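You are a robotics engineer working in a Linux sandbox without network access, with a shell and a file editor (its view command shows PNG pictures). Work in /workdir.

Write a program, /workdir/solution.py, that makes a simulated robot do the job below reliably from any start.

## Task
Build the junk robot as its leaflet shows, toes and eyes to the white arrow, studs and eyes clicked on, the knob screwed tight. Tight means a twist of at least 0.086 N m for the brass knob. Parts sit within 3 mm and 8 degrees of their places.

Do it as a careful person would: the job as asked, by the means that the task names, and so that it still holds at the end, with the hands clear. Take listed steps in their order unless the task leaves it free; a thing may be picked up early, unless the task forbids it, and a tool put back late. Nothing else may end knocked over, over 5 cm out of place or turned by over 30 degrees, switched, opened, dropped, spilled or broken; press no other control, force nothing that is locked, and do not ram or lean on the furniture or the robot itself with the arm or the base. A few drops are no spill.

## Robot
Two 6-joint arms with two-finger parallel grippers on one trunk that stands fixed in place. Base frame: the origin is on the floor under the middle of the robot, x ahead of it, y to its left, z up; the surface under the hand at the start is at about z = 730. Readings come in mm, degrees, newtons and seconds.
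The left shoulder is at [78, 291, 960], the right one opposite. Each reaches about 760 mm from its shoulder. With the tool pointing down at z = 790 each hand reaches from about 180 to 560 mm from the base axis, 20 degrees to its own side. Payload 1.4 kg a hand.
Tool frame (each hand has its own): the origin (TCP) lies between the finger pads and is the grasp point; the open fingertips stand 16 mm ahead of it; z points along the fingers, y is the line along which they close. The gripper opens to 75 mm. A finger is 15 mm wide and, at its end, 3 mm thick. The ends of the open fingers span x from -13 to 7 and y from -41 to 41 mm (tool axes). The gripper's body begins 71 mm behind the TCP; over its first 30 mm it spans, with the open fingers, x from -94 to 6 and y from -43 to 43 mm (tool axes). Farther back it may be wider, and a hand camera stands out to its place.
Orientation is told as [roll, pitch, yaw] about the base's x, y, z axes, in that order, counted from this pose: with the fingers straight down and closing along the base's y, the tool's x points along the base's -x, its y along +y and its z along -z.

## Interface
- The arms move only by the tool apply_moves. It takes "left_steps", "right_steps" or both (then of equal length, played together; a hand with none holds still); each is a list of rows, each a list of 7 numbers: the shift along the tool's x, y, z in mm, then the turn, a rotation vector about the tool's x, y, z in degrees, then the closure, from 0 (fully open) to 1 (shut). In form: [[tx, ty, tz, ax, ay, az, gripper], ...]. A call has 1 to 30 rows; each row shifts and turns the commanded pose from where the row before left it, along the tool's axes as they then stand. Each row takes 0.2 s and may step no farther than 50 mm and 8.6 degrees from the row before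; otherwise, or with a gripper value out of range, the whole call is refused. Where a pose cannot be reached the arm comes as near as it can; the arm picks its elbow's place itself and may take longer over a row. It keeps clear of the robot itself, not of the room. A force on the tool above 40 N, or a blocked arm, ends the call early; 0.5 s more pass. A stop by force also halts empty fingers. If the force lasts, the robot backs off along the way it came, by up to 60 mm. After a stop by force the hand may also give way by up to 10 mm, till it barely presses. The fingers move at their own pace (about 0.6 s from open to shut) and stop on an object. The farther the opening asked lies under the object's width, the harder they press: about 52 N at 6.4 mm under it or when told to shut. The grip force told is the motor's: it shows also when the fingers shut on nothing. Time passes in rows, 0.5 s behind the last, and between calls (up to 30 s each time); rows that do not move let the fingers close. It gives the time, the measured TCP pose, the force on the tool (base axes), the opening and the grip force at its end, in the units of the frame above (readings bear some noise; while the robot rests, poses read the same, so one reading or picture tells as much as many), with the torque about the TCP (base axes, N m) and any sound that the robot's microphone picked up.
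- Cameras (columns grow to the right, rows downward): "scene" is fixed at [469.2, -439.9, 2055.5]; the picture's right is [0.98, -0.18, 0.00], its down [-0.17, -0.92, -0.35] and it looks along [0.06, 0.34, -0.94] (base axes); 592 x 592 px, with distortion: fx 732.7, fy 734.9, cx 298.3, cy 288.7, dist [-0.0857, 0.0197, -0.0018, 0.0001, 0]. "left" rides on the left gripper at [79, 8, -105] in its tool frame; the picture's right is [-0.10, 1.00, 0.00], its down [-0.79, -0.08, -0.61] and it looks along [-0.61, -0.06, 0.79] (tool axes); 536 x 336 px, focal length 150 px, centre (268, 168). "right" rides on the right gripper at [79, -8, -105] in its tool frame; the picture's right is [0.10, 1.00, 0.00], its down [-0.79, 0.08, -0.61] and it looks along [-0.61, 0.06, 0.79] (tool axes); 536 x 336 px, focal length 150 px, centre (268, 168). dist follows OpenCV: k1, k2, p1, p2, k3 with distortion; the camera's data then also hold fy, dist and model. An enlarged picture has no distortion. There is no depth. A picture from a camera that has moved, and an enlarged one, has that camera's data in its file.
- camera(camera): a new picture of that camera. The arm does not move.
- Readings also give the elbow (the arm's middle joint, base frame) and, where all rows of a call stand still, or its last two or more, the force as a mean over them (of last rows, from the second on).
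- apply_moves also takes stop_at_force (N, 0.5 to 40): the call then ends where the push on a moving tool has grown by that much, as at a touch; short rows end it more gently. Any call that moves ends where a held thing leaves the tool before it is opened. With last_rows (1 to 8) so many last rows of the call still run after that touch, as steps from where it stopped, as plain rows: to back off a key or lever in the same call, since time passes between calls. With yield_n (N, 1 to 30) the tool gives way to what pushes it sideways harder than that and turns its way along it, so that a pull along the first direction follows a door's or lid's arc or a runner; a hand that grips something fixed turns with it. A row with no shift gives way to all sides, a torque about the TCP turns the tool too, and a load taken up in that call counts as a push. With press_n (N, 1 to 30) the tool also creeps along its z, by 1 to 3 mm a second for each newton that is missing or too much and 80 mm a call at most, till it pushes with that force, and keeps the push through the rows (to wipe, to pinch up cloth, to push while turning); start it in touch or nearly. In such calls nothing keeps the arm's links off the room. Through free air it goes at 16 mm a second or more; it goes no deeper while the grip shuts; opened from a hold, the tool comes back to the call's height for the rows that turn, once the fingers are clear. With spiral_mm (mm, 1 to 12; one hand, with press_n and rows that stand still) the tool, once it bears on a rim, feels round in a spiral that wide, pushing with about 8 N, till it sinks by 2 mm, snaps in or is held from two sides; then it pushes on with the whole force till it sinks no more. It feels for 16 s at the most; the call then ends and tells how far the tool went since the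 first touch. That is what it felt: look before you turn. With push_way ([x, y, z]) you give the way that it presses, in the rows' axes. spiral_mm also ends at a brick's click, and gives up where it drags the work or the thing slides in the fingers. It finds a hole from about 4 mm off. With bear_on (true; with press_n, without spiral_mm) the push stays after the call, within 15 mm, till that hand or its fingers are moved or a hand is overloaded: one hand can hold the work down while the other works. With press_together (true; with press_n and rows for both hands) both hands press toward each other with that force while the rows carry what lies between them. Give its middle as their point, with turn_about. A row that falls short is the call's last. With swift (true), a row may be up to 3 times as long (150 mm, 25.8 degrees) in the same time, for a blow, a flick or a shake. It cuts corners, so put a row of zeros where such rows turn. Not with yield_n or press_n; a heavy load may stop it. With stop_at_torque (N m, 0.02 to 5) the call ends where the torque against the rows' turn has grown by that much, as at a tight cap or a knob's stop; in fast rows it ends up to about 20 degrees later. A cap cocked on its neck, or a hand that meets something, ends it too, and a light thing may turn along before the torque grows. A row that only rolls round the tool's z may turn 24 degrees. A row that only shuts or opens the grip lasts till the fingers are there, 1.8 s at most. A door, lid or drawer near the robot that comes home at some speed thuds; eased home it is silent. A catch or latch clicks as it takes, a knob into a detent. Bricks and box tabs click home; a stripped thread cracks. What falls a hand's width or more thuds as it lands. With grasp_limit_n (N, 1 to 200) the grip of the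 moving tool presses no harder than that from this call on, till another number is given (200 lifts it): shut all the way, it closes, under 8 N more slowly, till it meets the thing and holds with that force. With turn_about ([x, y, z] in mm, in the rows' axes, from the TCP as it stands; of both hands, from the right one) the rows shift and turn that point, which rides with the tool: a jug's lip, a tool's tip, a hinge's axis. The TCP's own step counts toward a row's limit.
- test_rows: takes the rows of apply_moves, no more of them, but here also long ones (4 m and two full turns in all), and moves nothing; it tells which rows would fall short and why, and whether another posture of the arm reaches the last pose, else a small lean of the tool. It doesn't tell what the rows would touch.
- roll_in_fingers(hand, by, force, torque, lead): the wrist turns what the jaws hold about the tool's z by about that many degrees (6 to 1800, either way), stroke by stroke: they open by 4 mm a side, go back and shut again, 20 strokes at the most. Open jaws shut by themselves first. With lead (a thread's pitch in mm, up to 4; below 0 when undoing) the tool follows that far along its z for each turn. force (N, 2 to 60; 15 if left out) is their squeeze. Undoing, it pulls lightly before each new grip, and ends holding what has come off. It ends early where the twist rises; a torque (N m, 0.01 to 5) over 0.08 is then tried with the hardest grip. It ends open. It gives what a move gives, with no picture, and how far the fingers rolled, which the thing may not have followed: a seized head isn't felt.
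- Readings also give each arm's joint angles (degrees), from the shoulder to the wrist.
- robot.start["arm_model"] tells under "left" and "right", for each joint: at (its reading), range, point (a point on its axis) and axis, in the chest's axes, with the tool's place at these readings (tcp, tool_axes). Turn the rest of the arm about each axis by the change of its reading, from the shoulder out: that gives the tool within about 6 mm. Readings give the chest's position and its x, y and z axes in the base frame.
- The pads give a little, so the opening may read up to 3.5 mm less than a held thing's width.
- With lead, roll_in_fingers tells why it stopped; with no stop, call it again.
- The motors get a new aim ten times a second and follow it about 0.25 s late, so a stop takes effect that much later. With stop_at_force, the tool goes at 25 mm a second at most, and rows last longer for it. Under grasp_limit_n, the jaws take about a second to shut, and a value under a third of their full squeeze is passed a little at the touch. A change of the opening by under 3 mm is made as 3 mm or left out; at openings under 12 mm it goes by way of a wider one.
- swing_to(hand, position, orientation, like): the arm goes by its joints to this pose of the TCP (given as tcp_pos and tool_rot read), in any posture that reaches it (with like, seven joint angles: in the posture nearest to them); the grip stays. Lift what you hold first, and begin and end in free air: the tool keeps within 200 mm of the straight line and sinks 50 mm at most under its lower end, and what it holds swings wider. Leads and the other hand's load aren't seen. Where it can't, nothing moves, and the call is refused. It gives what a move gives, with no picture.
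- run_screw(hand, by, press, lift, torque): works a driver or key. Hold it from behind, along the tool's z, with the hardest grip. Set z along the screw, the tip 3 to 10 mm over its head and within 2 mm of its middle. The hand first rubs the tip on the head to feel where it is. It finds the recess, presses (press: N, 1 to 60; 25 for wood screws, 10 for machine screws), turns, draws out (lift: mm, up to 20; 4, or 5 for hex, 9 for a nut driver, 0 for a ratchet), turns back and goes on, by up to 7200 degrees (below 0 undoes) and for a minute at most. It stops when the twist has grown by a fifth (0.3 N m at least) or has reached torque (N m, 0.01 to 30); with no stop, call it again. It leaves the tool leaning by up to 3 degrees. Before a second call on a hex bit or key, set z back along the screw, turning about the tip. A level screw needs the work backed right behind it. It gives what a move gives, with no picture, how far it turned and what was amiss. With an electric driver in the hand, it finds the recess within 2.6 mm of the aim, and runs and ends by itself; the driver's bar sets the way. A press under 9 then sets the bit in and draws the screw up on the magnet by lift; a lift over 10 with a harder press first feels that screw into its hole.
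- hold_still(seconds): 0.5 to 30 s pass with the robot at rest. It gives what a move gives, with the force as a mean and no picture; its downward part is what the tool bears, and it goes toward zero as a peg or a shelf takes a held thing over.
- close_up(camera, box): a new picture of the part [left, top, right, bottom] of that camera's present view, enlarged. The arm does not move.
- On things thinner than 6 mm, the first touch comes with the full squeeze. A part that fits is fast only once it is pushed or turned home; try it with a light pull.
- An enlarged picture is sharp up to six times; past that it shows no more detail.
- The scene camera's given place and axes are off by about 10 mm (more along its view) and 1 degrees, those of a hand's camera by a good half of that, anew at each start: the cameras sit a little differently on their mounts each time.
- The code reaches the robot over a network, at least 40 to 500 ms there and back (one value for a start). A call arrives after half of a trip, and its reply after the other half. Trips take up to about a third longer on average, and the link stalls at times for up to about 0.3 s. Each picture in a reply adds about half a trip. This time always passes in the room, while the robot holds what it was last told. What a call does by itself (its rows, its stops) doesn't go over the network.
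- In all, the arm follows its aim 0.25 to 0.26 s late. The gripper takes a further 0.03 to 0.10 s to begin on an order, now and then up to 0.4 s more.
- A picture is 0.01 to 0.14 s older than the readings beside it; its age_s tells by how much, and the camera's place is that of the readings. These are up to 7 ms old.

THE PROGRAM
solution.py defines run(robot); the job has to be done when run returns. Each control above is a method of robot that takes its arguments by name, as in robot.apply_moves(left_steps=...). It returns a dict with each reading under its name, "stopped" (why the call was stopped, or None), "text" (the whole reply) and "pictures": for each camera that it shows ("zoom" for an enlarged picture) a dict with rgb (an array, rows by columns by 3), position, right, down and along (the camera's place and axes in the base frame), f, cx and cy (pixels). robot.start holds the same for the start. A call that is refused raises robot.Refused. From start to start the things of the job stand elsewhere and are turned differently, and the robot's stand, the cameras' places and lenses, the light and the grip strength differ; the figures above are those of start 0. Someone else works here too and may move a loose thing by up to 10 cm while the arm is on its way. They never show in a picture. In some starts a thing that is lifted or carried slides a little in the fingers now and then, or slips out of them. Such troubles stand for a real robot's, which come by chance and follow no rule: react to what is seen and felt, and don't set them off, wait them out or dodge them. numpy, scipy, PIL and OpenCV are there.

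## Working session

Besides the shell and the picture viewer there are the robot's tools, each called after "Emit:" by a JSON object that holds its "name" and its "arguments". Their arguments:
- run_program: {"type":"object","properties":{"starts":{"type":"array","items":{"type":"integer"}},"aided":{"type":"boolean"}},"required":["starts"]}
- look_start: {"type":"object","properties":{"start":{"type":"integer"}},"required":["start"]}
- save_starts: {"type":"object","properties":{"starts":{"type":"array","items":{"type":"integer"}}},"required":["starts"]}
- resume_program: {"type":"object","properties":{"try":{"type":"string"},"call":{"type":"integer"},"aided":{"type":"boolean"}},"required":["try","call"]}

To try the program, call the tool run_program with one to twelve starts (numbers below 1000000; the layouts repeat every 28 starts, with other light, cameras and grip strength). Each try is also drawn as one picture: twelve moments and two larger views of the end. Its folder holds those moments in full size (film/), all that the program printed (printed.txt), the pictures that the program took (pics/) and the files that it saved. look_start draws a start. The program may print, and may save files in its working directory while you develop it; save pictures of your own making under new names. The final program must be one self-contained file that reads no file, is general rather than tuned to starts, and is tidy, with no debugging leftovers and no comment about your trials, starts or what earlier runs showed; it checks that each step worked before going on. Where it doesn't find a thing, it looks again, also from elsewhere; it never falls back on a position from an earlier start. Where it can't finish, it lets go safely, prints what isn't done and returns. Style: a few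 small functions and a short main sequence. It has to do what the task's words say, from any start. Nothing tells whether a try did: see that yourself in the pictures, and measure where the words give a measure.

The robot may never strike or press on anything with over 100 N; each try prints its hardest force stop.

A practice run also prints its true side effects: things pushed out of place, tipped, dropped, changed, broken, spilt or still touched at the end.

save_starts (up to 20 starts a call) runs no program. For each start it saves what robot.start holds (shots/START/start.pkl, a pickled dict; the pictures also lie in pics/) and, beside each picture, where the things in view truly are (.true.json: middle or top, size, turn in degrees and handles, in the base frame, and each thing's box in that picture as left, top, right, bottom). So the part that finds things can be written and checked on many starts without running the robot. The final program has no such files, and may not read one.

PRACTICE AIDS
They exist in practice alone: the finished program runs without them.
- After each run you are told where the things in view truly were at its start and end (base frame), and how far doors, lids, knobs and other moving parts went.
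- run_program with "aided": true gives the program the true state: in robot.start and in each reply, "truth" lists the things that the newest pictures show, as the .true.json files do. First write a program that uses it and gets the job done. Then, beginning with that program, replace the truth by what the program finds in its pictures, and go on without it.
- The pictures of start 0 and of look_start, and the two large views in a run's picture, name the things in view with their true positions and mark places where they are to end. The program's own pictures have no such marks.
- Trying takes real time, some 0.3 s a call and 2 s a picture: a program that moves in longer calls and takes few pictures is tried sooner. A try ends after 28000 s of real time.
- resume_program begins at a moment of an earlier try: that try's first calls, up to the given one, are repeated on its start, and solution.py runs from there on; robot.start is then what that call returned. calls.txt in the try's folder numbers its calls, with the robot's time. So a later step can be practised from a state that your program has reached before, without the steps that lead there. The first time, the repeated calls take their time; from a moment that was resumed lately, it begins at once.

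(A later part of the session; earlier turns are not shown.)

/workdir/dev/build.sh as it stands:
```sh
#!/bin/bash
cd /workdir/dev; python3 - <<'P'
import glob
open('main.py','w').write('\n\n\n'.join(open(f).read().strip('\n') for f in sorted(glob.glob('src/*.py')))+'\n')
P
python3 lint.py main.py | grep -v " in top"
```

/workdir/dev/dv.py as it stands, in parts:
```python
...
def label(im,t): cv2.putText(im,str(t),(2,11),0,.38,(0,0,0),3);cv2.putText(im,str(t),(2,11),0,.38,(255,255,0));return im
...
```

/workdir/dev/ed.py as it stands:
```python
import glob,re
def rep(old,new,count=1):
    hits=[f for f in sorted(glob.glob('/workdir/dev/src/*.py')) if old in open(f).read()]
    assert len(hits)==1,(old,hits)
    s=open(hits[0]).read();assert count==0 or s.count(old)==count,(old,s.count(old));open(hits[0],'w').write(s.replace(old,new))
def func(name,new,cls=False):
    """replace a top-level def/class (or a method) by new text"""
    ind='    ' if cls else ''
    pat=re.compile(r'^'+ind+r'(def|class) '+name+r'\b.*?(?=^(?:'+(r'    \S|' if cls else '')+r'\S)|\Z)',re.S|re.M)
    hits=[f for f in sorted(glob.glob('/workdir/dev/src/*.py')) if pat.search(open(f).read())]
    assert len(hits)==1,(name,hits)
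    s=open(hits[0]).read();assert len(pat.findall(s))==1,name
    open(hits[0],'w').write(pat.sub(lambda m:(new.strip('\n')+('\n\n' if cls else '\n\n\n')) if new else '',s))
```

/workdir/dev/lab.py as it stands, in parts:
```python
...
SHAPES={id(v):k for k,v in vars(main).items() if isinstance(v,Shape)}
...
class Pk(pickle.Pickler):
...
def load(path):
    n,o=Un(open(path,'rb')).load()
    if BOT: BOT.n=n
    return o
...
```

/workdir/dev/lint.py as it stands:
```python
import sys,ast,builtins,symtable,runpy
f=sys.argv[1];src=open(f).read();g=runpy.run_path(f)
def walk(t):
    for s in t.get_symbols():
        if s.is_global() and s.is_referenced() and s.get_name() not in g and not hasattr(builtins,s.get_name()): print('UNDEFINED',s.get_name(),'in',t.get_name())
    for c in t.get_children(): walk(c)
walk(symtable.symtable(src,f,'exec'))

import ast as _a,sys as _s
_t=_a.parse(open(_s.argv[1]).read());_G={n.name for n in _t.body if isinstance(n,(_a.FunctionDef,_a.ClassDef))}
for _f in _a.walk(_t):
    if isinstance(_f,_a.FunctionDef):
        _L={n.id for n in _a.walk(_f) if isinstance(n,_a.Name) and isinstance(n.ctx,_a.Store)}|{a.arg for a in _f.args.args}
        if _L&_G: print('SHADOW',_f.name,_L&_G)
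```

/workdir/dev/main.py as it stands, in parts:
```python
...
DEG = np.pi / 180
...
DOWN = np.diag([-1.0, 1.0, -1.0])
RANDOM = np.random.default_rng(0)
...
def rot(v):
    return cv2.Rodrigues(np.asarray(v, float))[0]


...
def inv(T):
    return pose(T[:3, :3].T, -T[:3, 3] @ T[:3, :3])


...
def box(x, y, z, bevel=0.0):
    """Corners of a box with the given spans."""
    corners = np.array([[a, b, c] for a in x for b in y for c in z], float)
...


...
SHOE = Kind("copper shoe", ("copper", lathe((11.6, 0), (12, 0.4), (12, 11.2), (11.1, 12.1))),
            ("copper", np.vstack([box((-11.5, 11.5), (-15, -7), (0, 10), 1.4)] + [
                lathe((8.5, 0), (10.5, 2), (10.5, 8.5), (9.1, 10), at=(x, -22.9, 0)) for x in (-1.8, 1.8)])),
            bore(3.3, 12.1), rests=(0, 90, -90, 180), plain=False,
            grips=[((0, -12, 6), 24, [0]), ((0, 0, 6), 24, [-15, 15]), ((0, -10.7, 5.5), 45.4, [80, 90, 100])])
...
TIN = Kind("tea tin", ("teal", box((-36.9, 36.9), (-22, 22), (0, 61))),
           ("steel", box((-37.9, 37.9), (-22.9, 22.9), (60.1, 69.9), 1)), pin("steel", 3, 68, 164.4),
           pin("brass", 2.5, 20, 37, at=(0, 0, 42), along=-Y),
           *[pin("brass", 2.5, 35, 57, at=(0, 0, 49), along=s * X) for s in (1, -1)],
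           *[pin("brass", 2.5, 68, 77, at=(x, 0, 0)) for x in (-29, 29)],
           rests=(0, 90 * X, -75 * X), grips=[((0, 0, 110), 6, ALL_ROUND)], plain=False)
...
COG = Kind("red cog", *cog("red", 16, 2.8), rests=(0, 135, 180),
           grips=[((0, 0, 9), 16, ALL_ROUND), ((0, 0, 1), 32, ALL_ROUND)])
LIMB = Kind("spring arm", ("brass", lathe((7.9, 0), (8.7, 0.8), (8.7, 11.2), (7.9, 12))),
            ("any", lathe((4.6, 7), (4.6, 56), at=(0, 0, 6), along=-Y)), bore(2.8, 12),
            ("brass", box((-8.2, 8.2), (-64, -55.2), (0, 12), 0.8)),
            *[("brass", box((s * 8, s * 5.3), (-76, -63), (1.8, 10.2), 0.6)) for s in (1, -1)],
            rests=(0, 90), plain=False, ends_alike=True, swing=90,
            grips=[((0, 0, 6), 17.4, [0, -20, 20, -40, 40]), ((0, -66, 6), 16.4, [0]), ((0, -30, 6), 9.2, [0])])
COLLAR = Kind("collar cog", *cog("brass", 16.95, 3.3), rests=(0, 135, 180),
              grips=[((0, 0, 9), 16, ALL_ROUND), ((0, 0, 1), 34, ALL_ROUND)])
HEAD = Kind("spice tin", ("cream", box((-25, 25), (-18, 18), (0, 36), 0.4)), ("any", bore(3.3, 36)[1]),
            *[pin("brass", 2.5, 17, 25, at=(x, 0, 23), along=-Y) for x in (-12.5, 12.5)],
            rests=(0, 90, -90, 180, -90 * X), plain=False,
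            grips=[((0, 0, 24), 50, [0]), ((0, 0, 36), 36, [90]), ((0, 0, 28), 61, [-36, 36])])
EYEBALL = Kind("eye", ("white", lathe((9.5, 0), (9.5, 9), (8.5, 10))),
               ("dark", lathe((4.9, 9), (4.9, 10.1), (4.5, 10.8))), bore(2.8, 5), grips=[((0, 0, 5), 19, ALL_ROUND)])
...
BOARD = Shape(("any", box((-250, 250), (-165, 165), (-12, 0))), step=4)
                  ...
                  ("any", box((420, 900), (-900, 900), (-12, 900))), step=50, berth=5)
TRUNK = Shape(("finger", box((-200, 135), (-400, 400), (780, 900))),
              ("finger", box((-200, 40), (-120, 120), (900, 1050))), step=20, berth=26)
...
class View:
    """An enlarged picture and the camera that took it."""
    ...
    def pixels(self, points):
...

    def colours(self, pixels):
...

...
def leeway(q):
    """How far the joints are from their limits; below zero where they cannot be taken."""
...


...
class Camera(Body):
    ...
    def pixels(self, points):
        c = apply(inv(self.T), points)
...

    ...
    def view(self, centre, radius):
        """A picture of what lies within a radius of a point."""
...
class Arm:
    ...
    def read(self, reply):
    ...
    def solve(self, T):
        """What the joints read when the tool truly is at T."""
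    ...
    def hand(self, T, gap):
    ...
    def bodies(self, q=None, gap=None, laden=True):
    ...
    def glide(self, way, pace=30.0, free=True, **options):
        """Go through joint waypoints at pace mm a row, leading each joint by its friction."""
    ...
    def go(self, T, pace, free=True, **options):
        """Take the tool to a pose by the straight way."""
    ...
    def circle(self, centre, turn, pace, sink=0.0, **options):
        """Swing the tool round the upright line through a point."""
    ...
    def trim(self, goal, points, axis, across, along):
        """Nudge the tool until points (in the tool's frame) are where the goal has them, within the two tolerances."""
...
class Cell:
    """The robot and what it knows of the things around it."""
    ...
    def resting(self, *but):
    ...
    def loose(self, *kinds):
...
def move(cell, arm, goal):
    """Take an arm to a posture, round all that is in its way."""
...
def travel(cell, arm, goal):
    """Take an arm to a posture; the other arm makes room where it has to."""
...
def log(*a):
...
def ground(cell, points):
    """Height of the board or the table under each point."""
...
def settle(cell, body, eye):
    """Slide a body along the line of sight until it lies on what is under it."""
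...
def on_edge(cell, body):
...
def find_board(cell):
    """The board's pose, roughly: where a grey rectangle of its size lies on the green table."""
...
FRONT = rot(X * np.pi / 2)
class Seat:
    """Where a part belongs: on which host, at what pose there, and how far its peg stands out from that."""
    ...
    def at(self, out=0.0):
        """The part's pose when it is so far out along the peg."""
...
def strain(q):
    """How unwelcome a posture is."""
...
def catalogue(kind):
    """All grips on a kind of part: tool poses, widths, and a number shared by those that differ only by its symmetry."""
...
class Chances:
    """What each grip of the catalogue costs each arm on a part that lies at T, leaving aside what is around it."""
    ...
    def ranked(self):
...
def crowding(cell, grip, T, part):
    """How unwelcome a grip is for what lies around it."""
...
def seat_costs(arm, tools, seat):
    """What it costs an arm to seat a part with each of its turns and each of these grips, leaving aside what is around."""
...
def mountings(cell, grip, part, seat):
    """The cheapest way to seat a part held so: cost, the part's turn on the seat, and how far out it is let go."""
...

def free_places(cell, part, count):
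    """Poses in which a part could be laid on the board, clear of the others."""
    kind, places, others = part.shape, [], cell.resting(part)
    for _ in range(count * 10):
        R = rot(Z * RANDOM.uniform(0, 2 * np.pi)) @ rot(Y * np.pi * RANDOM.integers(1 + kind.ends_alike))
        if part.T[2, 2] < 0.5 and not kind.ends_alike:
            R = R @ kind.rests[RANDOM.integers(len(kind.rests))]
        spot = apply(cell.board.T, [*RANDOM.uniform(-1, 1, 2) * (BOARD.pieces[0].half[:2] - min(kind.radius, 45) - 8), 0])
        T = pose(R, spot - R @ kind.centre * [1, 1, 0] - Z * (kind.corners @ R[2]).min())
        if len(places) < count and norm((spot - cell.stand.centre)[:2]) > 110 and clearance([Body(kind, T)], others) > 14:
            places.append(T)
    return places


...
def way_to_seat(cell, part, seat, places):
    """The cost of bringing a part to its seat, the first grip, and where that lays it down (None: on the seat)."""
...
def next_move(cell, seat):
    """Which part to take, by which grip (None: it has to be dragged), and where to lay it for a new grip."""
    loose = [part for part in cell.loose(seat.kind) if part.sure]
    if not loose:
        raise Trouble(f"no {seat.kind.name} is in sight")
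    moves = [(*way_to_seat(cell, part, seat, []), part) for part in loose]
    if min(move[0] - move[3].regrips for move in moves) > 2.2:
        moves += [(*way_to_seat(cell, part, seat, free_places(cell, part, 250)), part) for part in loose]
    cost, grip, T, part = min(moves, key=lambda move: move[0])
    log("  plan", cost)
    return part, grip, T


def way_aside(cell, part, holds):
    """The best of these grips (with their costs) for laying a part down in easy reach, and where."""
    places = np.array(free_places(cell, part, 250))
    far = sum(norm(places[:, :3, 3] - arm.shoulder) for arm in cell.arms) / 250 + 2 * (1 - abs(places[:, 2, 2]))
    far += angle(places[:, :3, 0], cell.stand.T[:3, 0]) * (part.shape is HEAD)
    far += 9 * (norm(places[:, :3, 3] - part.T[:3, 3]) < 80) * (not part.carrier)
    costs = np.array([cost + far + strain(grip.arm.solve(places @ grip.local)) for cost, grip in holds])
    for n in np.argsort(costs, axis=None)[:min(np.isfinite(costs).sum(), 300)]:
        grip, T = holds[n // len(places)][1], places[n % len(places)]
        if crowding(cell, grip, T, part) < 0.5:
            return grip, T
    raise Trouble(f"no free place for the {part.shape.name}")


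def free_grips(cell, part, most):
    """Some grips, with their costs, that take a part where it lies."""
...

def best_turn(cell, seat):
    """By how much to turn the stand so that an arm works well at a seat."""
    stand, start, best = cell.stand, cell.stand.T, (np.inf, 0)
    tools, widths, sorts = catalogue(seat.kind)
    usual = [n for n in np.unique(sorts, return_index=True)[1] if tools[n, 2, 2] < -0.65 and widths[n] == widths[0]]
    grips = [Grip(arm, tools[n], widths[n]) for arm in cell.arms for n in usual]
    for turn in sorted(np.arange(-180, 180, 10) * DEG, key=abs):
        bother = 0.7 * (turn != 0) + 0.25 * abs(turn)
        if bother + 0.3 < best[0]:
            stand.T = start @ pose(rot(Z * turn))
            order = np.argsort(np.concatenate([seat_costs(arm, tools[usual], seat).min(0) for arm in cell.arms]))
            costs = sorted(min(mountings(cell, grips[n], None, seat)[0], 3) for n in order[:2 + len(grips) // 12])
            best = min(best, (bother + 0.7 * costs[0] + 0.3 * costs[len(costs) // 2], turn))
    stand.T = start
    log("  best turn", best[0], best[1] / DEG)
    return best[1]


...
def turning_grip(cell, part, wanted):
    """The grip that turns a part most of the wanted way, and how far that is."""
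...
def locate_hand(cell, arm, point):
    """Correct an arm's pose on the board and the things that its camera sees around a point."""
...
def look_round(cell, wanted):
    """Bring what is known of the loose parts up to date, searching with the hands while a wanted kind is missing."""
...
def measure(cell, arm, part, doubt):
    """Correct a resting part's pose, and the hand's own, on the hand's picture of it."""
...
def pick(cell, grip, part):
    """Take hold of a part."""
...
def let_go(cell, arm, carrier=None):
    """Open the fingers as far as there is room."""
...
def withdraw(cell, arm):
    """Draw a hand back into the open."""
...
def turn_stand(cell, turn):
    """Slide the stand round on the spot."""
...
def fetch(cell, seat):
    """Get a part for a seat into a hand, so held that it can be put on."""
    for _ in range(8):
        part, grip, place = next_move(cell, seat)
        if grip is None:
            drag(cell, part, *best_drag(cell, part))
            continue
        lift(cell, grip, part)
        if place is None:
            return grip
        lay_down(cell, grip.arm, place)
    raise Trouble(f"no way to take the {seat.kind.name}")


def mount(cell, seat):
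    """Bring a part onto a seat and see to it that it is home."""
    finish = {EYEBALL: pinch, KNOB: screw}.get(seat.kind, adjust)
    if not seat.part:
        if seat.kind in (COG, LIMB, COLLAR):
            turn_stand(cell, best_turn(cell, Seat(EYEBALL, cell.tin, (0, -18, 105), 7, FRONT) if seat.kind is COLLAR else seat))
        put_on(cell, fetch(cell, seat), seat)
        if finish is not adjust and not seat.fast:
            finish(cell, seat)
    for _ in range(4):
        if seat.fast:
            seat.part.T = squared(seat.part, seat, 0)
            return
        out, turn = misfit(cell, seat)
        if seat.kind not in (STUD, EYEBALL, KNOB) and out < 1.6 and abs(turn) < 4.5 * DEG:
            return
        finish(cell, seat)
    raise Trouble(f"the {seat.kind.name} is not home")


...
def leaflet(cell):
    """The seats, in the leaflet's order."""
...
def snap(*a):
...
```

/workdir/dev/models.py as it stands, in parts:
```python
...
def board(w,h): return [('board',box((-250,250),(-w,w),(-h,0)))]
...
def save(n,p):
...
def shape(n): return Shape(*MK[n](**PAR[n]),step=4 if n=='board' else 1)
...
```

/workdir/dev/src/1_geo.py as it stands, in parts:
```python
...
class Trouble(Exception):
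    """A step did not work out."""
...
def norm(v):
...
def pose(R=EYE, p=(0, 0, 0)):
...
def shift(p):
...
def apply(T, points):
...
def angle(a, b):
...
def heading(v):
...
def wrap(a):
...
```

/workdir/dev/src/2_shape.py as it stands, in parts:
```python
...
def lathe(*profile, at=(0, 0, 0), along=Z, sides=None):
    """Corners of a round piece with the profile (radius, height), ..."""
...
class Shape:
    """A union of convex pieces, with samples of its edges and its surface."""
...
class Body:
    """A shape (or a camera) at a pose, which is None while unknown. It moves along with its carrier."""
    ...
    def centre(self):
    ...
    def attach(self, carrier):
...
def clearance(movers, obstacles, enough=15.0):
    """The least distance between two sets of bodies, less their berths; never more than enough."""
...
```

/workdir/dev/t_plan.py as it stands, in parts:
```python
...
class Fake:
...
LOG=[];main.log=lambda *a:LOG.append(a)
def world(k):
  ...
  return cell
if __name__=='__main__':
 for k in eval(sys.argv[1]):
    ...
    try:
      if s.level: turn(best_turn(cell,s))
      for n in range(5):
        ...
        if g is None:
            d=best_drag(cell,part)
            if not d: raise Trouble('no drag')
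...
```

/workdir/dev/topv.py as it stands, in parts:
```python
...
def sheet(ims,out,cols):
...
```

```bash
cd /workdir/dev; cat > e_.py <<'E'
from ed import *
rep('''    moves = [(*way_to_seat(cell, part, seat, []), part) for part in loose]
    if min(move[0] - move[3].regrips for move in moves) > 2.2:
        moves += [(*way_to_seat(cell, part, seat, free_places(cell, part, 250)), part) for part in loose]
    cost, grip, T, part = min(moves, key=lambda move: move[0])
''','''    plans = [(*way_to_seat(cell, part, seat, []), part) for part in loose]
    if min(plan[0] - plan[3].regrips for plan in plans) > 2.2:
        plans += [(*way_to_seat(cell, part, seat, free_places(cell, part, 250)), part) for part in loose]
    cost, grip, T, part = min(plans, key=lambda plan: (plan[0], awkwardness(cell, plan[3], plan[3].T)))
''')
rep('''def free_places(cell, part, count):''','''def awkwardness(cell, part, T):
    """How bad a place is for a part: far from both shoulders, close to the trunk or close to other things."""
    body = Body(part.shape, T)
    far = min(norm((body.centre - arm.shoulder)[:2]) for arm in cell.arms)
    cramped = 30 - clearance([body], cell.resting(part), 30) + 0.4 * max(0, 150 - norm((body.centre - cell.stand.centre)[:2]))
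    return max(far - 520, 0) / 30 + max(310 - body.centre[0], 0) / 20 + cramped / 15 + on_edge(cell, body)


def free_places(cell, part, count):''')
func('best_drag','''
def good_pulls(cell, part):
    """Shifts that would slide a part to a better place, with their costs, the best first."""
    now, pulls, others = awkwardness(cell, part, part.T), [], cell.resting(part)
    gap, level = clearance([part], others, 3), ground(cell, apply(part.T, part.shape.corners)).max()
    for _ in range(250):
        pull = rot(Z * RANDOM.uniform(0, 2 * np.pi)) @ X * RANDOM.uniform(20, 130)
        way = [Body(part.shape, shift(step) @ part.T) for step in np.linspace(pull / 8, pull, 8)]
        levels = ground(cell, np.array([body.centre for body in way]))
        beyond = (abs(apply(inv(cell.board.T), way[-1].centre)[:2]) - BOARD.pieces[0].half[:2]).max()
        cost = awkwardness(cell, part, way[-1].T) + norm(pull) / 150 + (levels.min() < level)
        if cost < now - 0.1 and levels.max() <= level and beyond < 45:
            pulls.append((cost + 2 * (clearance(way, others, 3) < gap - 1), pull))
    return sorted(pulls, key=lambda p: p[0])


def fingertip_on(arm, top):
    """A pose, drawn at random, in which the shut fingers stand on a point."""
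    corners, (aside, roll) = box((-6.5, 5.5), (-2.5, 2.5), (16,)), RANDOM.uniform(-1, 1, 2)
    lean = np.interp(norm((top - arm.shoulder)[:2]), [400, 740], [0, 64]) + RANDOM.uniform(-10, 10)
    R = rot(Z * (heading(top - arm.shoulder) + 0.4 * aside)) @ rot(-Y * lean * DEG) @ DOWN @ rot(Z * 1.5 * roll)
    return pose(R, top - R @ corners[np.argmin(corners @ R[2])])


def best_drag(cell, part):
    """An arm, a tool pose and a shift by which a fingertip, set on a part, draws it to a better place; or None."""
    def free(arm, T):
        return leeway(q := arm.solve(T)) > DEG and clearance(arm.bodies(q, 0.1), cell.fixed + cell.resting(part), 3) >= 3

    skin, starts = apply(part.T, part.shape.skin[:, :3]), []
    for point in apply(part.T, [handle[0] for handle in part.shape.grips]):
        top = np.r_[point[:2], skin[norm((skin - point)[:, :2]) < 6, 2].max()]
        starts += [(arm, T) for arm in cell.arms * 150 if free(arm, T := fingertip_on(arm, top)) and free(arm, shift(Z * 22) @ T)]
    trials = [(cost + strain(arm.solve(T)) + strain(arm.solve(shift(pull) @ T)), arm, T, pull)
              for cost, pull in good_pulls(cell, part)[:40] for arm, T in starts]
    for _, arm, T, pull in sorted(trials, key=lambda t: t[0]):
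        if all(free(arm, shift(step) @ T) for step in np.linspace(pull, pull / 5, 5)):
            return arm, T, pull
    return None


def handy_grips(cell, kind):
    """The usual grips on a kind of part that can take it somewhere on the bare board."""
    spots = RANDOM.uniform(-1, 1, (150, 3)) * [220, 135, 0]
    chances = [Chances(cell, kind, cell.board.T @ pose(rot(Z * RANDOM.uniform(0, 2 * np.pi)), spot)) for spot in spots]
    costs, (_, widths, sorts), grips = np.array([c.costs for c in chances]), catalogue(kind), {}
    for n in np.argsort(costs.min(0))[:(costs.min(0) < 1.2).sum()]:
        place, sort = chances[costs[:, n].argmin()], (n // len(sorts), sorts[n % len(sorts)])
        grip = place.grip(n)
        if sort not in grips and grip.width == widths[0]:
            if clearance(grip.arm.hand(place.T @ grip.local, grip.width), cell.fixed, 1) >= 1:
                grips[sort] = grip
    return list(grips.values())
''')
func('best_turn','''
def best_turn(cell, seat):
    """By how much to turn the stand so that an arm works well at a seat."""
    stand, start, best = cell.stand, cell.stand.T, (np.inf, 0)
    grips = handy_grips(cell, seat.kind)
    for turn in sorted(np.arange(-180, 180, 10) * DEG, key=abs):
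        bother = 0.4 * (turn != 0) + 0.25 * abs(turn)
        if bother + 0.4 < best[0]:
            stand.T = start @ pose(rot(Z * turn))
            grips.sort(key=lambda grip: seat_costs(grip.arm, grip.local, seat).min())
            costs = sorted(min(mountings(cell, grip, None, seat)[0], 4) for grip in grips[:12])
            best = min(best, (bother + np.mean(costs[:4]), turn))
    stand.T = start
    log("  best turn", best[0], best[1] / DEG)
    return best[1]
''')
func('drag','''
def drag(cell, part, arm, start, pull):
    """Draw a part along under a fingertip, then look where it has got to."""
    log("drag", part.shape.name, arm.side, start[:3, 3], pull, arm.solve(start) / DEG)
    arm.opening = arm.gap = 1.0
    travel(cell, arm, arm.solve(shift(Z * 22) @ start))
    before = part.T
    locate_hand(cell, arm, part.centre)
    measure(cell, arm, part, 2.0)
    start = shift(apply(part.T @ inv(before), start[:3, 3]) - start[:3, 3]) @ start
    arm.go(shift(Z * 7) @ start, 8)
    arm.trim(shift(Z * 7) @ start, [Z * 16], Z, 1.5, 6)
    arm.go(shift(Z * -14) @ start, 8, free=False)
    snap("drag", cell, [arm.camera.view(part.centre, 80)], [part])
    arm.glide([arm.solve(shift(step - Z * 14) @ start) for step in np.linspace(0, pull, 6)], 8, False)
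    snap("drag", cell, [arm.camera.view(part.centre + pull, 80)], [part])
    arm.go(shift(Z * 45) @ arm.T, 12)
    part.T = None
    look_round(cell, [part.shape])


def move_aside(cell, part):
    """Pick a part up and lay it down in easy reach. Returns whether that can be done."""
    grip, place = way_aside(cell, part, free_grips(cell, part, 12))
    if grip:
        lift(cell, grip, part)
        lay_down(cell, grip.arm, place)
    return bool(grip)


def bring_near(cell, part):
    """Do one thing that makes a part easier to take: move it, drag it, or clear a neighbour away."""
    if move_aside(cell, part):
        return
    if way := best_drag(cell, part):
        return drag(cell, part, *way)
    neighbours = sorted(cell.loose(), key=lambda p: norm(p.centre - part.centre) - p.shape.radius)
    if not any(move_aside(cell, p) for p in neighbours[:4] if p is not part and p.sure):
        raise Trouble(f"the {part.shape.name} is out of reach")


def gather(cell):
    """Bring near those parts that would be out of reach behind the finished robot."""
    for _ in range(10):
        cell.fixed.append(Body(TOWER, cell.stand.T))
        hidden = [p for p in cell.loose() if p is not cell.tin and p.sure and len(free_grips(cell, p, 2)) < 2]
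        cell.fixed.pop()
        if not hidden:
            return
        bring_near(cell, min(hidden, key=lambda p: (not free_grips(cell, p, 1), awkwardness(cell, p, p.T))))
''')
func('way_aside','''
def way_aside(cell, part, holds):
    """The best of these grips (with their costs) for laying a part down in easy reach, and where; or None twice."""
    places = np.array(free_places(cell, part, 250))
    bad = np.array([awkwardness(cell, part, T) + (T[0, 3] - cell.stand.T[0, 3]) / 150 + 2 * (1 - abs(T[2, 2])) for T in places])
    bad += angle(places[:, :3, 0], cell.stand.T[:3, 0]) / 2 * (part.shape is HEAD)
    bad += 9 * (norm(places[:, :3, 3] - part.T[:3, 3]) < 80) * (not part.carrier)
    costs = np.array([cost + bad + strain(grip.arm.solve(places @ grip.local)) for cost, grip in holds])
    for n in np.argsort(costs, axis=None)[:min(np.isfinite(costs).sum(), 300)]:
        grip, T = holds[n // len(places)][1], places[n % len(places)]
        if crowding(cell, grip, shift(Z * 2 * bool(part.carrier)) @ T, part) < 0.8:
            return grip, T
    return None, None
''')
rep('''TRUNK = Shape(''','''TOWER = Shape(("any", lathe((60, 0), (60, 160), (15, 245))), step=4)
TRUNK = Shape(''')
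rep('''        if grip is None:
            drag(cell, part, *best_drag(cell, part))
            continue
''','''        if grip is None:
            bring_near(cell, part)
            continue
''')
rep('''        if seat.kind in (COG, LIMB, COLLAR):
            turn_stand(cell, best_turn(cell, Seat(EYEBALL, cell.tin, (0, -18, 105), 7, FRONT) if seat.kind is COLLAR else seat))
''','''        prepare(cell, seat)
''')
rep('''def mount(cell, seat):''','''def prepare(cell, seat):
    """Arrange the work for a seat. The stand is turned for the eyes early, as the head covers the lid that turns it."""
    if seat.kind is TIN:
        gather(cell)
    elif seat.kind in (COG, LIMB):
        turn_stand(cell, best_turn(cell, seat))
    elif seat.kind is COLLAR:
        turn_stand(cell, best_turn(cell, Seat(EYEBALL, cell.tin, (0, -18, 105), 7, FRONT)))


def mount(cell, seat):''')
E
python3 e_.py; ./build.sh; python3 - <<'E'
s=open('t_plan.py').read();s=s[:s.index("if __name__")]+'''
def plan(cell,first=0):
  st=cell.stand;t0=time.process_time()
  def turn(cell,w):
    while abs(w)>.05:
        g,t=turning_grip(cell,st,w);st.T=st.T@pose(rot(Z*t));w-=t;print(f'<{g.arm.side[0]}{t/DEG:.0f}>',end='')
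  def drag(cell,part,arm,T,pull):
    part.T=shift(.85*pull)@part.T;settle(cell,part,part.centre+Z*1000);print(f'({part.shape.name[-3:]} {arm.side[0]}{norm(pull):.0f})',end='')
  def lift(cell,g,part):
    g.arm.p=part;print(f'[{"" if part.shape is s.kind else part.shape.name[-3:]+" "}{g.arm.side[0]}{angle(g.local[:3,2],-Z)/DEG*np.sign(-g.local[2,0]):.0f}{"" if g.width==part.shape.grips[0][1] else "w%d"%g.width}]',end='')
  def lay_down(cell,arm,T): arm.p.T=T;arm.p.regrips+=1
  main.turn_stand,main.drag,main.lift,main.lay_down=turn,drag,lift,lay_down
  for s in leaflet(cell)[first:]:
    print(s.kind.name.split()[-1],end='')
    try:
      prepare(cell,s);part=fetch(cell,s).arm.p
      if LOG[-1][1]>1.5: print('%.1f'%LOG[-1][1],end='')
    except Trouble as e: print('FAIL',e,end='');part=cell.loose(s.kind)[0];Pk(open(f'/workdir/tmp/fail{k}.pkl','wb')).dump((0,(cell,s)))
    part.T=s.at();part.attach(s.host);print(end=' ',flush=True)
  print('cpu %.0f'%(time.process_time()-t0))
if __name__=='__main__':
 for k in eval(sys.argv[1]):
  print('start',k,end=': ');plan(world(k))
'''
open('t_plan.py','w').write(s)
E
cat > plans.sh <<'E'
cd /workdir/dev; timeout 570 python3 t_plan.py "$1" > ../tmp/p1.txt 2>&1 &
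timeout 570 python3 t_plan.py "$2" > ../tmp/p2.txt 2>&1; wait; cat ../tmp/p1.txt ../tmp/p2.txt | sed -E 's/(reel|bead|stud|dome|knob)\[[lr]-?[0-9]+\] //g'
E
bash plans.sh "range(0,7)" "range(7,14)"
```

```text
start 0: shoe[r30] shoe[l0][r38] tin[ead l0][tin l53w36](eye r126)(arm r85)(arm r38)(arm r107)[l-30] cog[l30] arm[r38] arm<l-30>[r-30]1.8 cog<l30>[l38] tin[r45] eye[r23][l30] eye[r30][l30] cpu 19
start 1: shoe[l23] shoe[l15w45][l-8] tin[tin l30w36][arm r45w16][l30] cog[l23] arm<l20>[r-30] arm<l-40>[r45w16][r30]1.5 cog<l30>[l23] tin[l30w36] eye[l30] eye[l30] cpu 10
start 2: shoe[l23] shoe[r8][l-8] tin[tin r45](arm r101)[nob r-38][tud l0][tud l0][tin r23][ome l0][ome l0][ead l0][ead l0][l23] cog[l23] arm<l20>[r30][l-15][r45] arm<l-30>[r45]2.0 cog[l23] tin[r45] eye[l23] eye[ome l0][ead l0][ead l0][nob l0][nob l0][nob l0][nob l0][nob l0]FAIL no way to take the eye cpu 90
start 3: shoe[l23] shoe[r45] tin[eye l8][tud l30][tin l38w36][nob l45](arm r127)(arm r88)[l23] cog[l23] arm<l20>[l38w16][r38] arm<l-40>[r38]1.6 cog<l30>[l30] tin[l30w36] eye[l30] eye[l30] cpu 19
start 4: shoe[l8w45] shoe[l23w45]1.6 tin[arm l23][tud l45][l15] cog<l20>[r45] arm<l30>[l-38] arm<l-40>[r45w16][l30] cog[l23] tin[l45] eye[r38] eye[r45] cpu 11
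start 5: shoe[l23] shoe[l0] tin[eye l0][tin r45][arm r45][l23] cog<l-30>[l30] arm<l10>[r53] arm<l-40>[r30] cog<l20>[r38] tin[l30w36] eye[l23] eye[l30] cpu 11
start 6: shoe[l23] shoe[l38w45] tin[tin l45w61](arm l129)(arm l105)(arm l44)[arm l53][l23] cog[l-15] arm<l-109><l-16>FAIL no grip turns the iron stand arm<l15><l15>[l30]2.3 cog<l-15><l-15>FAIL no grip turns the iron stand tin[r8][l30] eye[l15][l0][l0][l0][l0][l0][l0][l0]FAIL no way to take the eye eye[l0][l0][l0][l0][l0][l0][l0][l0]FAIL no way to take the eye cpu 32
start 7: shoe[l15w45] shoe[tud l38](hoe l30)[tin l15][tin l23w36][tin l30][ead l0][eye l0][arm l-8]FAIL no way to take the copper shoe tin[l23] cog[l23] arm<l20>[r45] arm<l-40>[r45][r23] cog<l30>[l23] tin[r45] eye[l30] eye[l30] cpu 39
start 8: shoe[r38] shoe[r0][l-8] bead[l-60]2.0 tin[ead l0][tin r53](arm l123)[arm l53][l23] cog[l23] arm<l20>[r30] arm<l-40>[r30]1.5 cog<l30>[l23] tin[l30w36] eye[l38] eye[r38][l30] cpu 14
start 9: shoe[r0][l23] shoe[r-38][l38] tin[tin l30w36][l23] cog[l23] arm<l20>[r45] arm<l-40>[r30]1.5 cog<l30>[l23] tin[l30w36] eye[l30] eye[l30] cpu 12
start 10: shoe[r30] shoe[l-38] tin[tin r45](arm r125)(arm r56)[l23] cog[l23] arm<l20>[r53] arm<l-40>[r38w16][r-23] cog<l30>[l23] tin[l30w36] eye[l30] eye[l30] cpu 20
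start 11: shoe[r23][l23] shoe[r-45w45][r38] tin[tin l23w36][l23] cog[l23] arm<l90>[r45][l23] arm<l-110>[r38w16][r23] cog<l30>[l23] tin[l23w36] eye[l30] eye[l30] cpu 18
start 12: shoe[l8w45] shoe[l8w45] tin[eye l15](arm r91)[l23] cog<r-20>[r38] arm[l53]1.7 arm<l-100>[r45]1.6 cog<l30>[l23] tin[r53] eye[l30] eye[l30] cpu 10
start 13: shoe[l23] shoe[l38] tin[tin l23w36][eye l0][tud l0][cog l38][arm l38](arm l47)[arm l30][l15] cog[l23] arm<l30>[r-15][r-23] arm<l-40>[r30]1.9 cog<l30>[l23] tin[l30w36] eye[l30] eye[l30] cpu 23
```

```bash
cd /workdir/dev; cat > t_.py <<'E'
from t_plan import *
from topv import top,sheet
cell=world(2);eye=cell.loose(EYEBALL)[0]
for p in cell.loose(): 
    if p is not eye: p.T=None
cell.fixed.append(Body(TOWER,cell.stand.T));print(cell.stand.T[:2,3])
print('    ',*['%4d'%x for x in range(180,640,40)])
for y in range(320,-161,-40):
    row=[]
    for x in range(180,640,40):
        eye.T=shift([x,y,ground(cell,np.array([x,y,0]))]);row.append(len(free_grips(cell,eye,20)))
    print('%4d'%y,*['%4d'%r for r in row])
ims=[]
for k in (2,6,7):
    c,s=load(f'../tmp/fail{k}.pkl');ims.append(top(c,k,.7));print(k,s.kind.name,[p.centre for p in c.loose(s.kind)],heading(c.stand.T[:,0])/DEG)
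sheet(ims,'../tmp/m.png',3)
E
python3 t_.py
```

```text
[440. 114.]
      180  220  260  300  340  380  420  460  500  540  580  620
 320    0   20   20   20   20   20    0    0    0    0    0    0
 280    0   20   20   20   20   20   16    0    0    0    0    0
 240    0   20   20   20   20   20   20    8    0    0    0    0
 200    0   20   20   20   20   14    1    0    0    0    0    0
 160    0   20   20   20   20    0    0    0    0    0    0    0
 120    0   20   20   20   19    0    0    0    0    0    0    0
  80    0   20   20   20   20    0    0    0    0    0    2    0
  40    0   20   20   20   20   20    0    0    3   18    8    3
   0    0   20   20   20   20   20   20   20   20   20   17    9
 -40    0   20   20   20   20   20   20   20   20   20   20   13
 -80    0   20   20   20   20   20   20   20   20   20   20    0
-120    0   20   20   20   20   20   20   20   20   20    8   19
-160    0   20   20   20   20   20   20   20   20   20   20   20
2 eye [array([163.23, 142.35, 747.35])] -56.0
6 eye [array([315.19,  89.01, 747.45])] 85.46464646464648
7 copper shoe [array([504.94, 229.1 , 748.05])] -45.0
```

View /workdir/tmp/m.png

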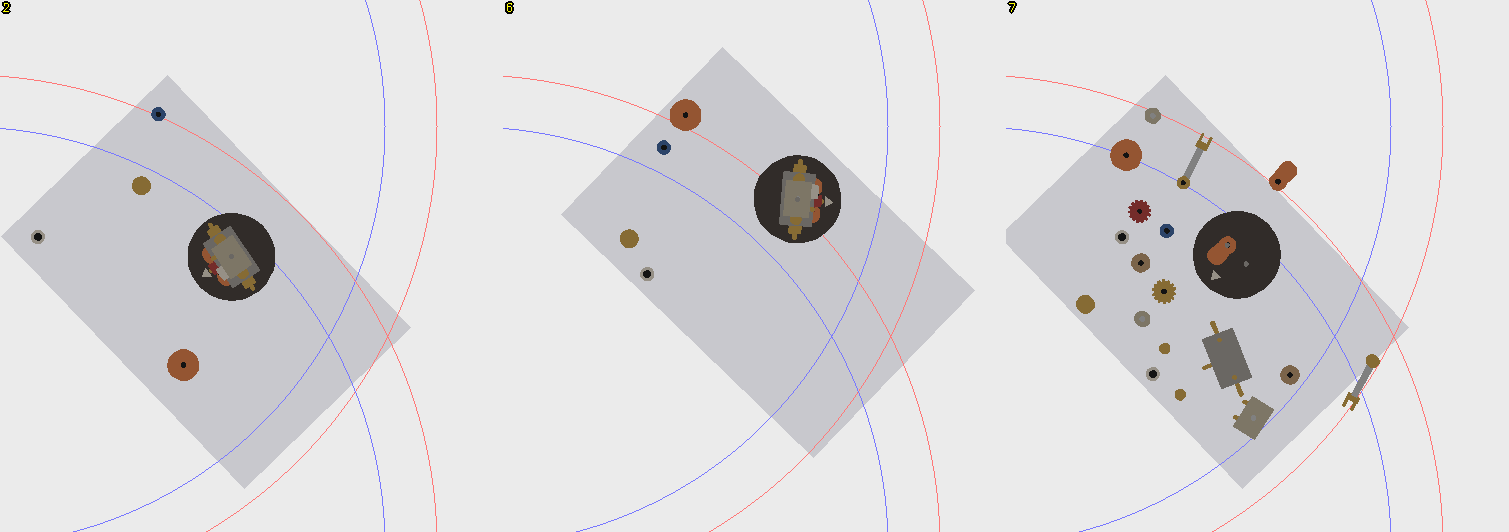

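```bash
cd /workdir/dev; cat > e_.py <<'E'
from ed import *
func('best_turn','''
def best_turn(cell, seat):
    """By how much to turn the stand so that an arm works well at a seat."""
    stand, start, best = cell.stand, cell.stand.T, (np.inf, 0)
    grips, senses = handy_grips(cell, seat.kind), {-1, 0, 1}
    for turn in sorted(np.arange(-260, 270, 10) * DEG, key=abs):
        stand.T, bother = start @ pose(rot(Z * turn)), 0.4 * (turn != 0) + 0.25 * abs(turn)
        if bother + 0.4 > best[0] or turn and len(free_grips(cell, stand, 2)) < 2:
            senses.discard(np.sign(turn))
        if np.sign(turn) in senses:
            grips.sort(key=lambda grip: seat_costs(grip.arm, grip.local, seat).min())
            costs = sorted(min(mountings(cell, grip, None, seat)[0], 4) for grip in grips[:12])
            best = min(best, (bother + np.mean(costs[:4]), turn))
    stand.T = start
    log("  best turn", best[0], best[1] / DEG)
    return best[1]
''')
func('turn_stand','''
def turn_stand(cell, wanted):
    """Slide the stand round on the spot, by the lid of the tin."""
    stand = cell.stand
    for _ in range(6):
        if abs(wanted) < 7 * DEG:
            return
        grip, turn = turning_grip(cell, stand, wanted)
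        log("turn stand", grip.arm.side, turn / DEG, wanted / DEG)
        pick(cell, grip, stand)
        arm, start = grip.arm, stand.T
        arm.circle(start[:3, 3], turn, 12)
        let_go(cell, arm)
        stand.T = pose(rot(Z * heading(stand.T[:, 0])), [*stand.T[:2, 3], start[2, 3]])
        measure(cell, arm, stand, 2.5)
        withdraw(cell, arm)
        wanted -= turn + wrap(heading(stand.T[:, 0]) - heading(start[:, 0]) - turn)
    raise Trouble("the stand does not turn")
''')
rep("(T[0, 3] - cell.stand.T[0, 3]) / 150","max(T[0, 3] + 60 - cell.stand.T[0, 3], 0) / 150")
E
python3 e_.py; ./build.sh; cat > why.py <<'E'
from t_plan import *
from collections import Counter
def nm(b): return SHAPES.get(id(b.shape))
def worst(A,B): return min(((clearance([a],[b],30),nm(a),nm(b)) for a in A for b in B))
def why(cell,part):
    c=Counter()
    for cost,g in Chances(cell,part.shape,part.T).ranked():
        w=worst(g.arm.bodies(g.arm.solve(part.T@g.local),g.width+12,False),cell.fixed+cell.resting(part));c[(g.arm.side[0],int(g.width))+(w[1:] if w[0]<1 else ('ok',))]+=1
    print(c)
E
cat > t_.py <<'E'
from why import *
c,s=load('../tmp/fail7.pkl');p=c.loose(SHOE)[0];print(apply(inv(c.board.T),p.centre),p.T[2]);why(c,p)
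c=world(7)
for p in c.loose(SHOE): print(apply(inv(c.board.T),p.centre),p.T[2]);why(c,p)
for k in range(14):
    c=world(k);L=np.array([t['centre'] for t in json.load(open(glob.glob(f'../shots/{k}/**/*scene*.true.json',recursive=True)[0]))['things']]);B=apply(inv(c.board.T),L)
    print(k,'minx',np.sort(L[:,0])[:2],'max by',np.sort(B[:,1])[-2:].round())
E
python3 t_.py; python3 - <<'E'
from PIL import Image
import glob
im=Image.open(glob.glob('/workdir/shots/7/**/*scene*.png',recursive=True)[0]);im.crop((150,60,450,360)).resize((750,750),Image.BICUBIC).save('/workdir/tmp/m.png')
E
```

```text
[-30.24 186.2    6.05] [  0.   0.   1. 742.]
Counter({('l', 45, 'FINGER', 'SURROUNDS'): 16, ('l', 45, 'WRIST', 'SURROUNDS'): 14, ('l', 24, 'HAND', 'SURROUNDS'): 6, ('l', 24, 'HAND', 'STAND'): 4, ('r', 24, 'LENS', 'STAND'): 3, ('l', 24, 'FINGER', 'SURROUNDS'): 2, ('l', 24, 'LENS', 'STAND'): 2, ('l', 24, 'LENS', 'SHOE'): 1, ('l', 24, 'LENS', 'BOARD'): 1, ('l', 24, 'HAND', 'TABLE'): 1})
[  37.92 -146.44   13.8 ] [ -0.4    0.29   0.87 753.7 ]
Counter({('l', 45, 'ok'): 27, ('r', 45, 'ok'): 21, ('r', 24, 'ok'): 9, ('r', 24, 'WRIST', 'TRUNK'): 7, ('r', 45, 'FOREARM', 'TRUNK'): 6, ('r', 45, 'FINGER', 'BOARD'): 4, ('l', 24, 'ok'): 4, ('l', 24, 'LENS', 'TRUNK'): 4, ('l', 45, 'FINGER', 'BOARD'): 3, ('r', 24, 'LENS', 'TRUNK'): 3, ('l', 24, 'FOREARM', 'TRUNK'): 3, ('l', 45, 'HAND', 'COLLAR'): 3, ('r', 24, 'FOREARM', 'TRUNK'): 2, ('r', 24, 'HAND', 'BOARD'): 2, ('l', 45, 'LENS', 'BOARD'): 2, ('l', 45, 'LENS', 'REEL'): 2, ('l', 45, 'LENS', 'STAND'): 1, ('l', 24, 'WRIST', 'TRUNK'): 1})
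[-10.06 170.97   6.15] [  0.    0.    1.  742.1]
Counter({('l', 45, 'FINGER', 'SURROUNDS'): 16, ('l', 45, 'WRIST', 'SURROUNDS'): 8, ('l', 24, 'HAND', 'SURROUNDS'): 6, ('l', 24, 'HAND', 'STAND'): 6, ('l', 45, 'LENS', 'TIN'): 3, ('l', 24, 'STALK', 'STAND'): 2, ('r', 24, 'LENS', 'STAND'): 2, ('l', 24, 'LENS', 'STAND'): 2, ('l', 24, 'FINGER', 'SURROUNDS'): 1, ('r', 24, 'HAND', 'STAND'): 1, ('l', 24, 'LENS', 'SURROUNDS'): 1, ('l', 45, 'STALK', 'TIN'): 1, ('l', 24, 'HAND', 'TABLE'): 1})
0 minx [269. 319.] max by [120. 136.]
1 minx [238. 255.] max by [130. 140.]
2 minx [236. 259.] max by [124. 127.]
3 minx [233. 284.] max by [136. 140.]
4 minx [198. 262.] max by [111. 119.]
5 minx [242. 247.] max by [113. 130.]
6 minx [320. 339.] max by [140. 142.]
7 minx [281. 300.] max by [164. 171.]
8 minx [233. 299.] max by [112. 146.]
9 minx [226. 233.] max by [87. 91.]
10 minx [238. 240.] max by [131. 136.]
11 minx [206. 228.] max by [108. 148.]
12 minx [240. 252.] max by [100. 120.]
13 minx [220. 259.] max by [156. 169.]
```

View /workdir/tmp/m.png

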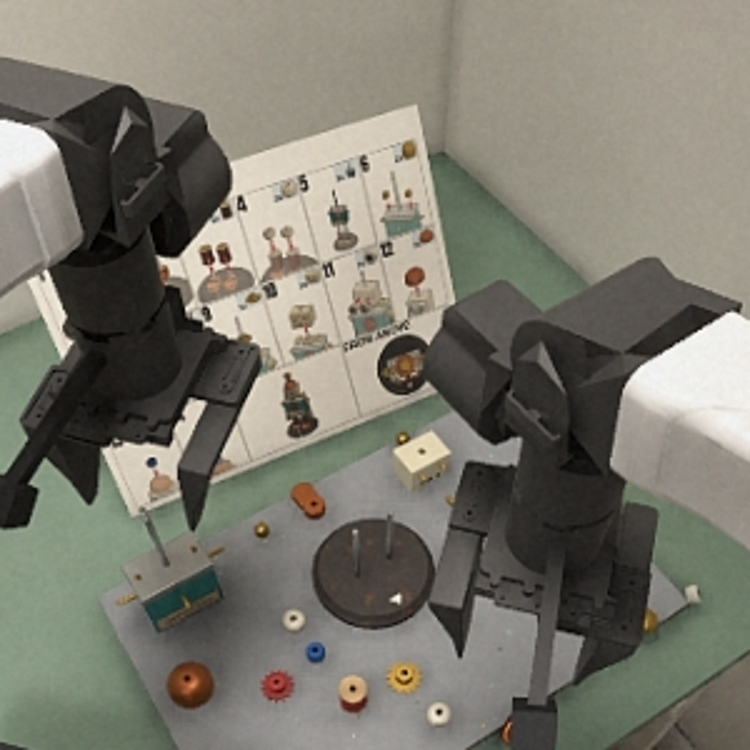

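```bash
cd /workdir/dev; cat > t_.py <<'E'
from t_plan import *
from topv import sheet
ims=[]
for k in range(14):
    cell=Cell(Fake(k));find_board(cell);v=View(cell.scene.data,cell.scene)
    P=apply(cell.board.T,np.dstack(np.meshgrid(np.arange(-350,400,2.5),np.arange(560,100,-2.5),-12)))
    im=v.colours(cell.scene.pixels(P)).clip(0,255).astype(np.uint8)
    for y in (165,200,250): im[int((560-y)/2.5),::3]=(255,0,0)
    im[::3,140]=(255,0,0);ims.append(label(im,k))
sheet(ims,'../tmp/m.png',5)
E
python3 t_.py
```

```text
(no output)
```

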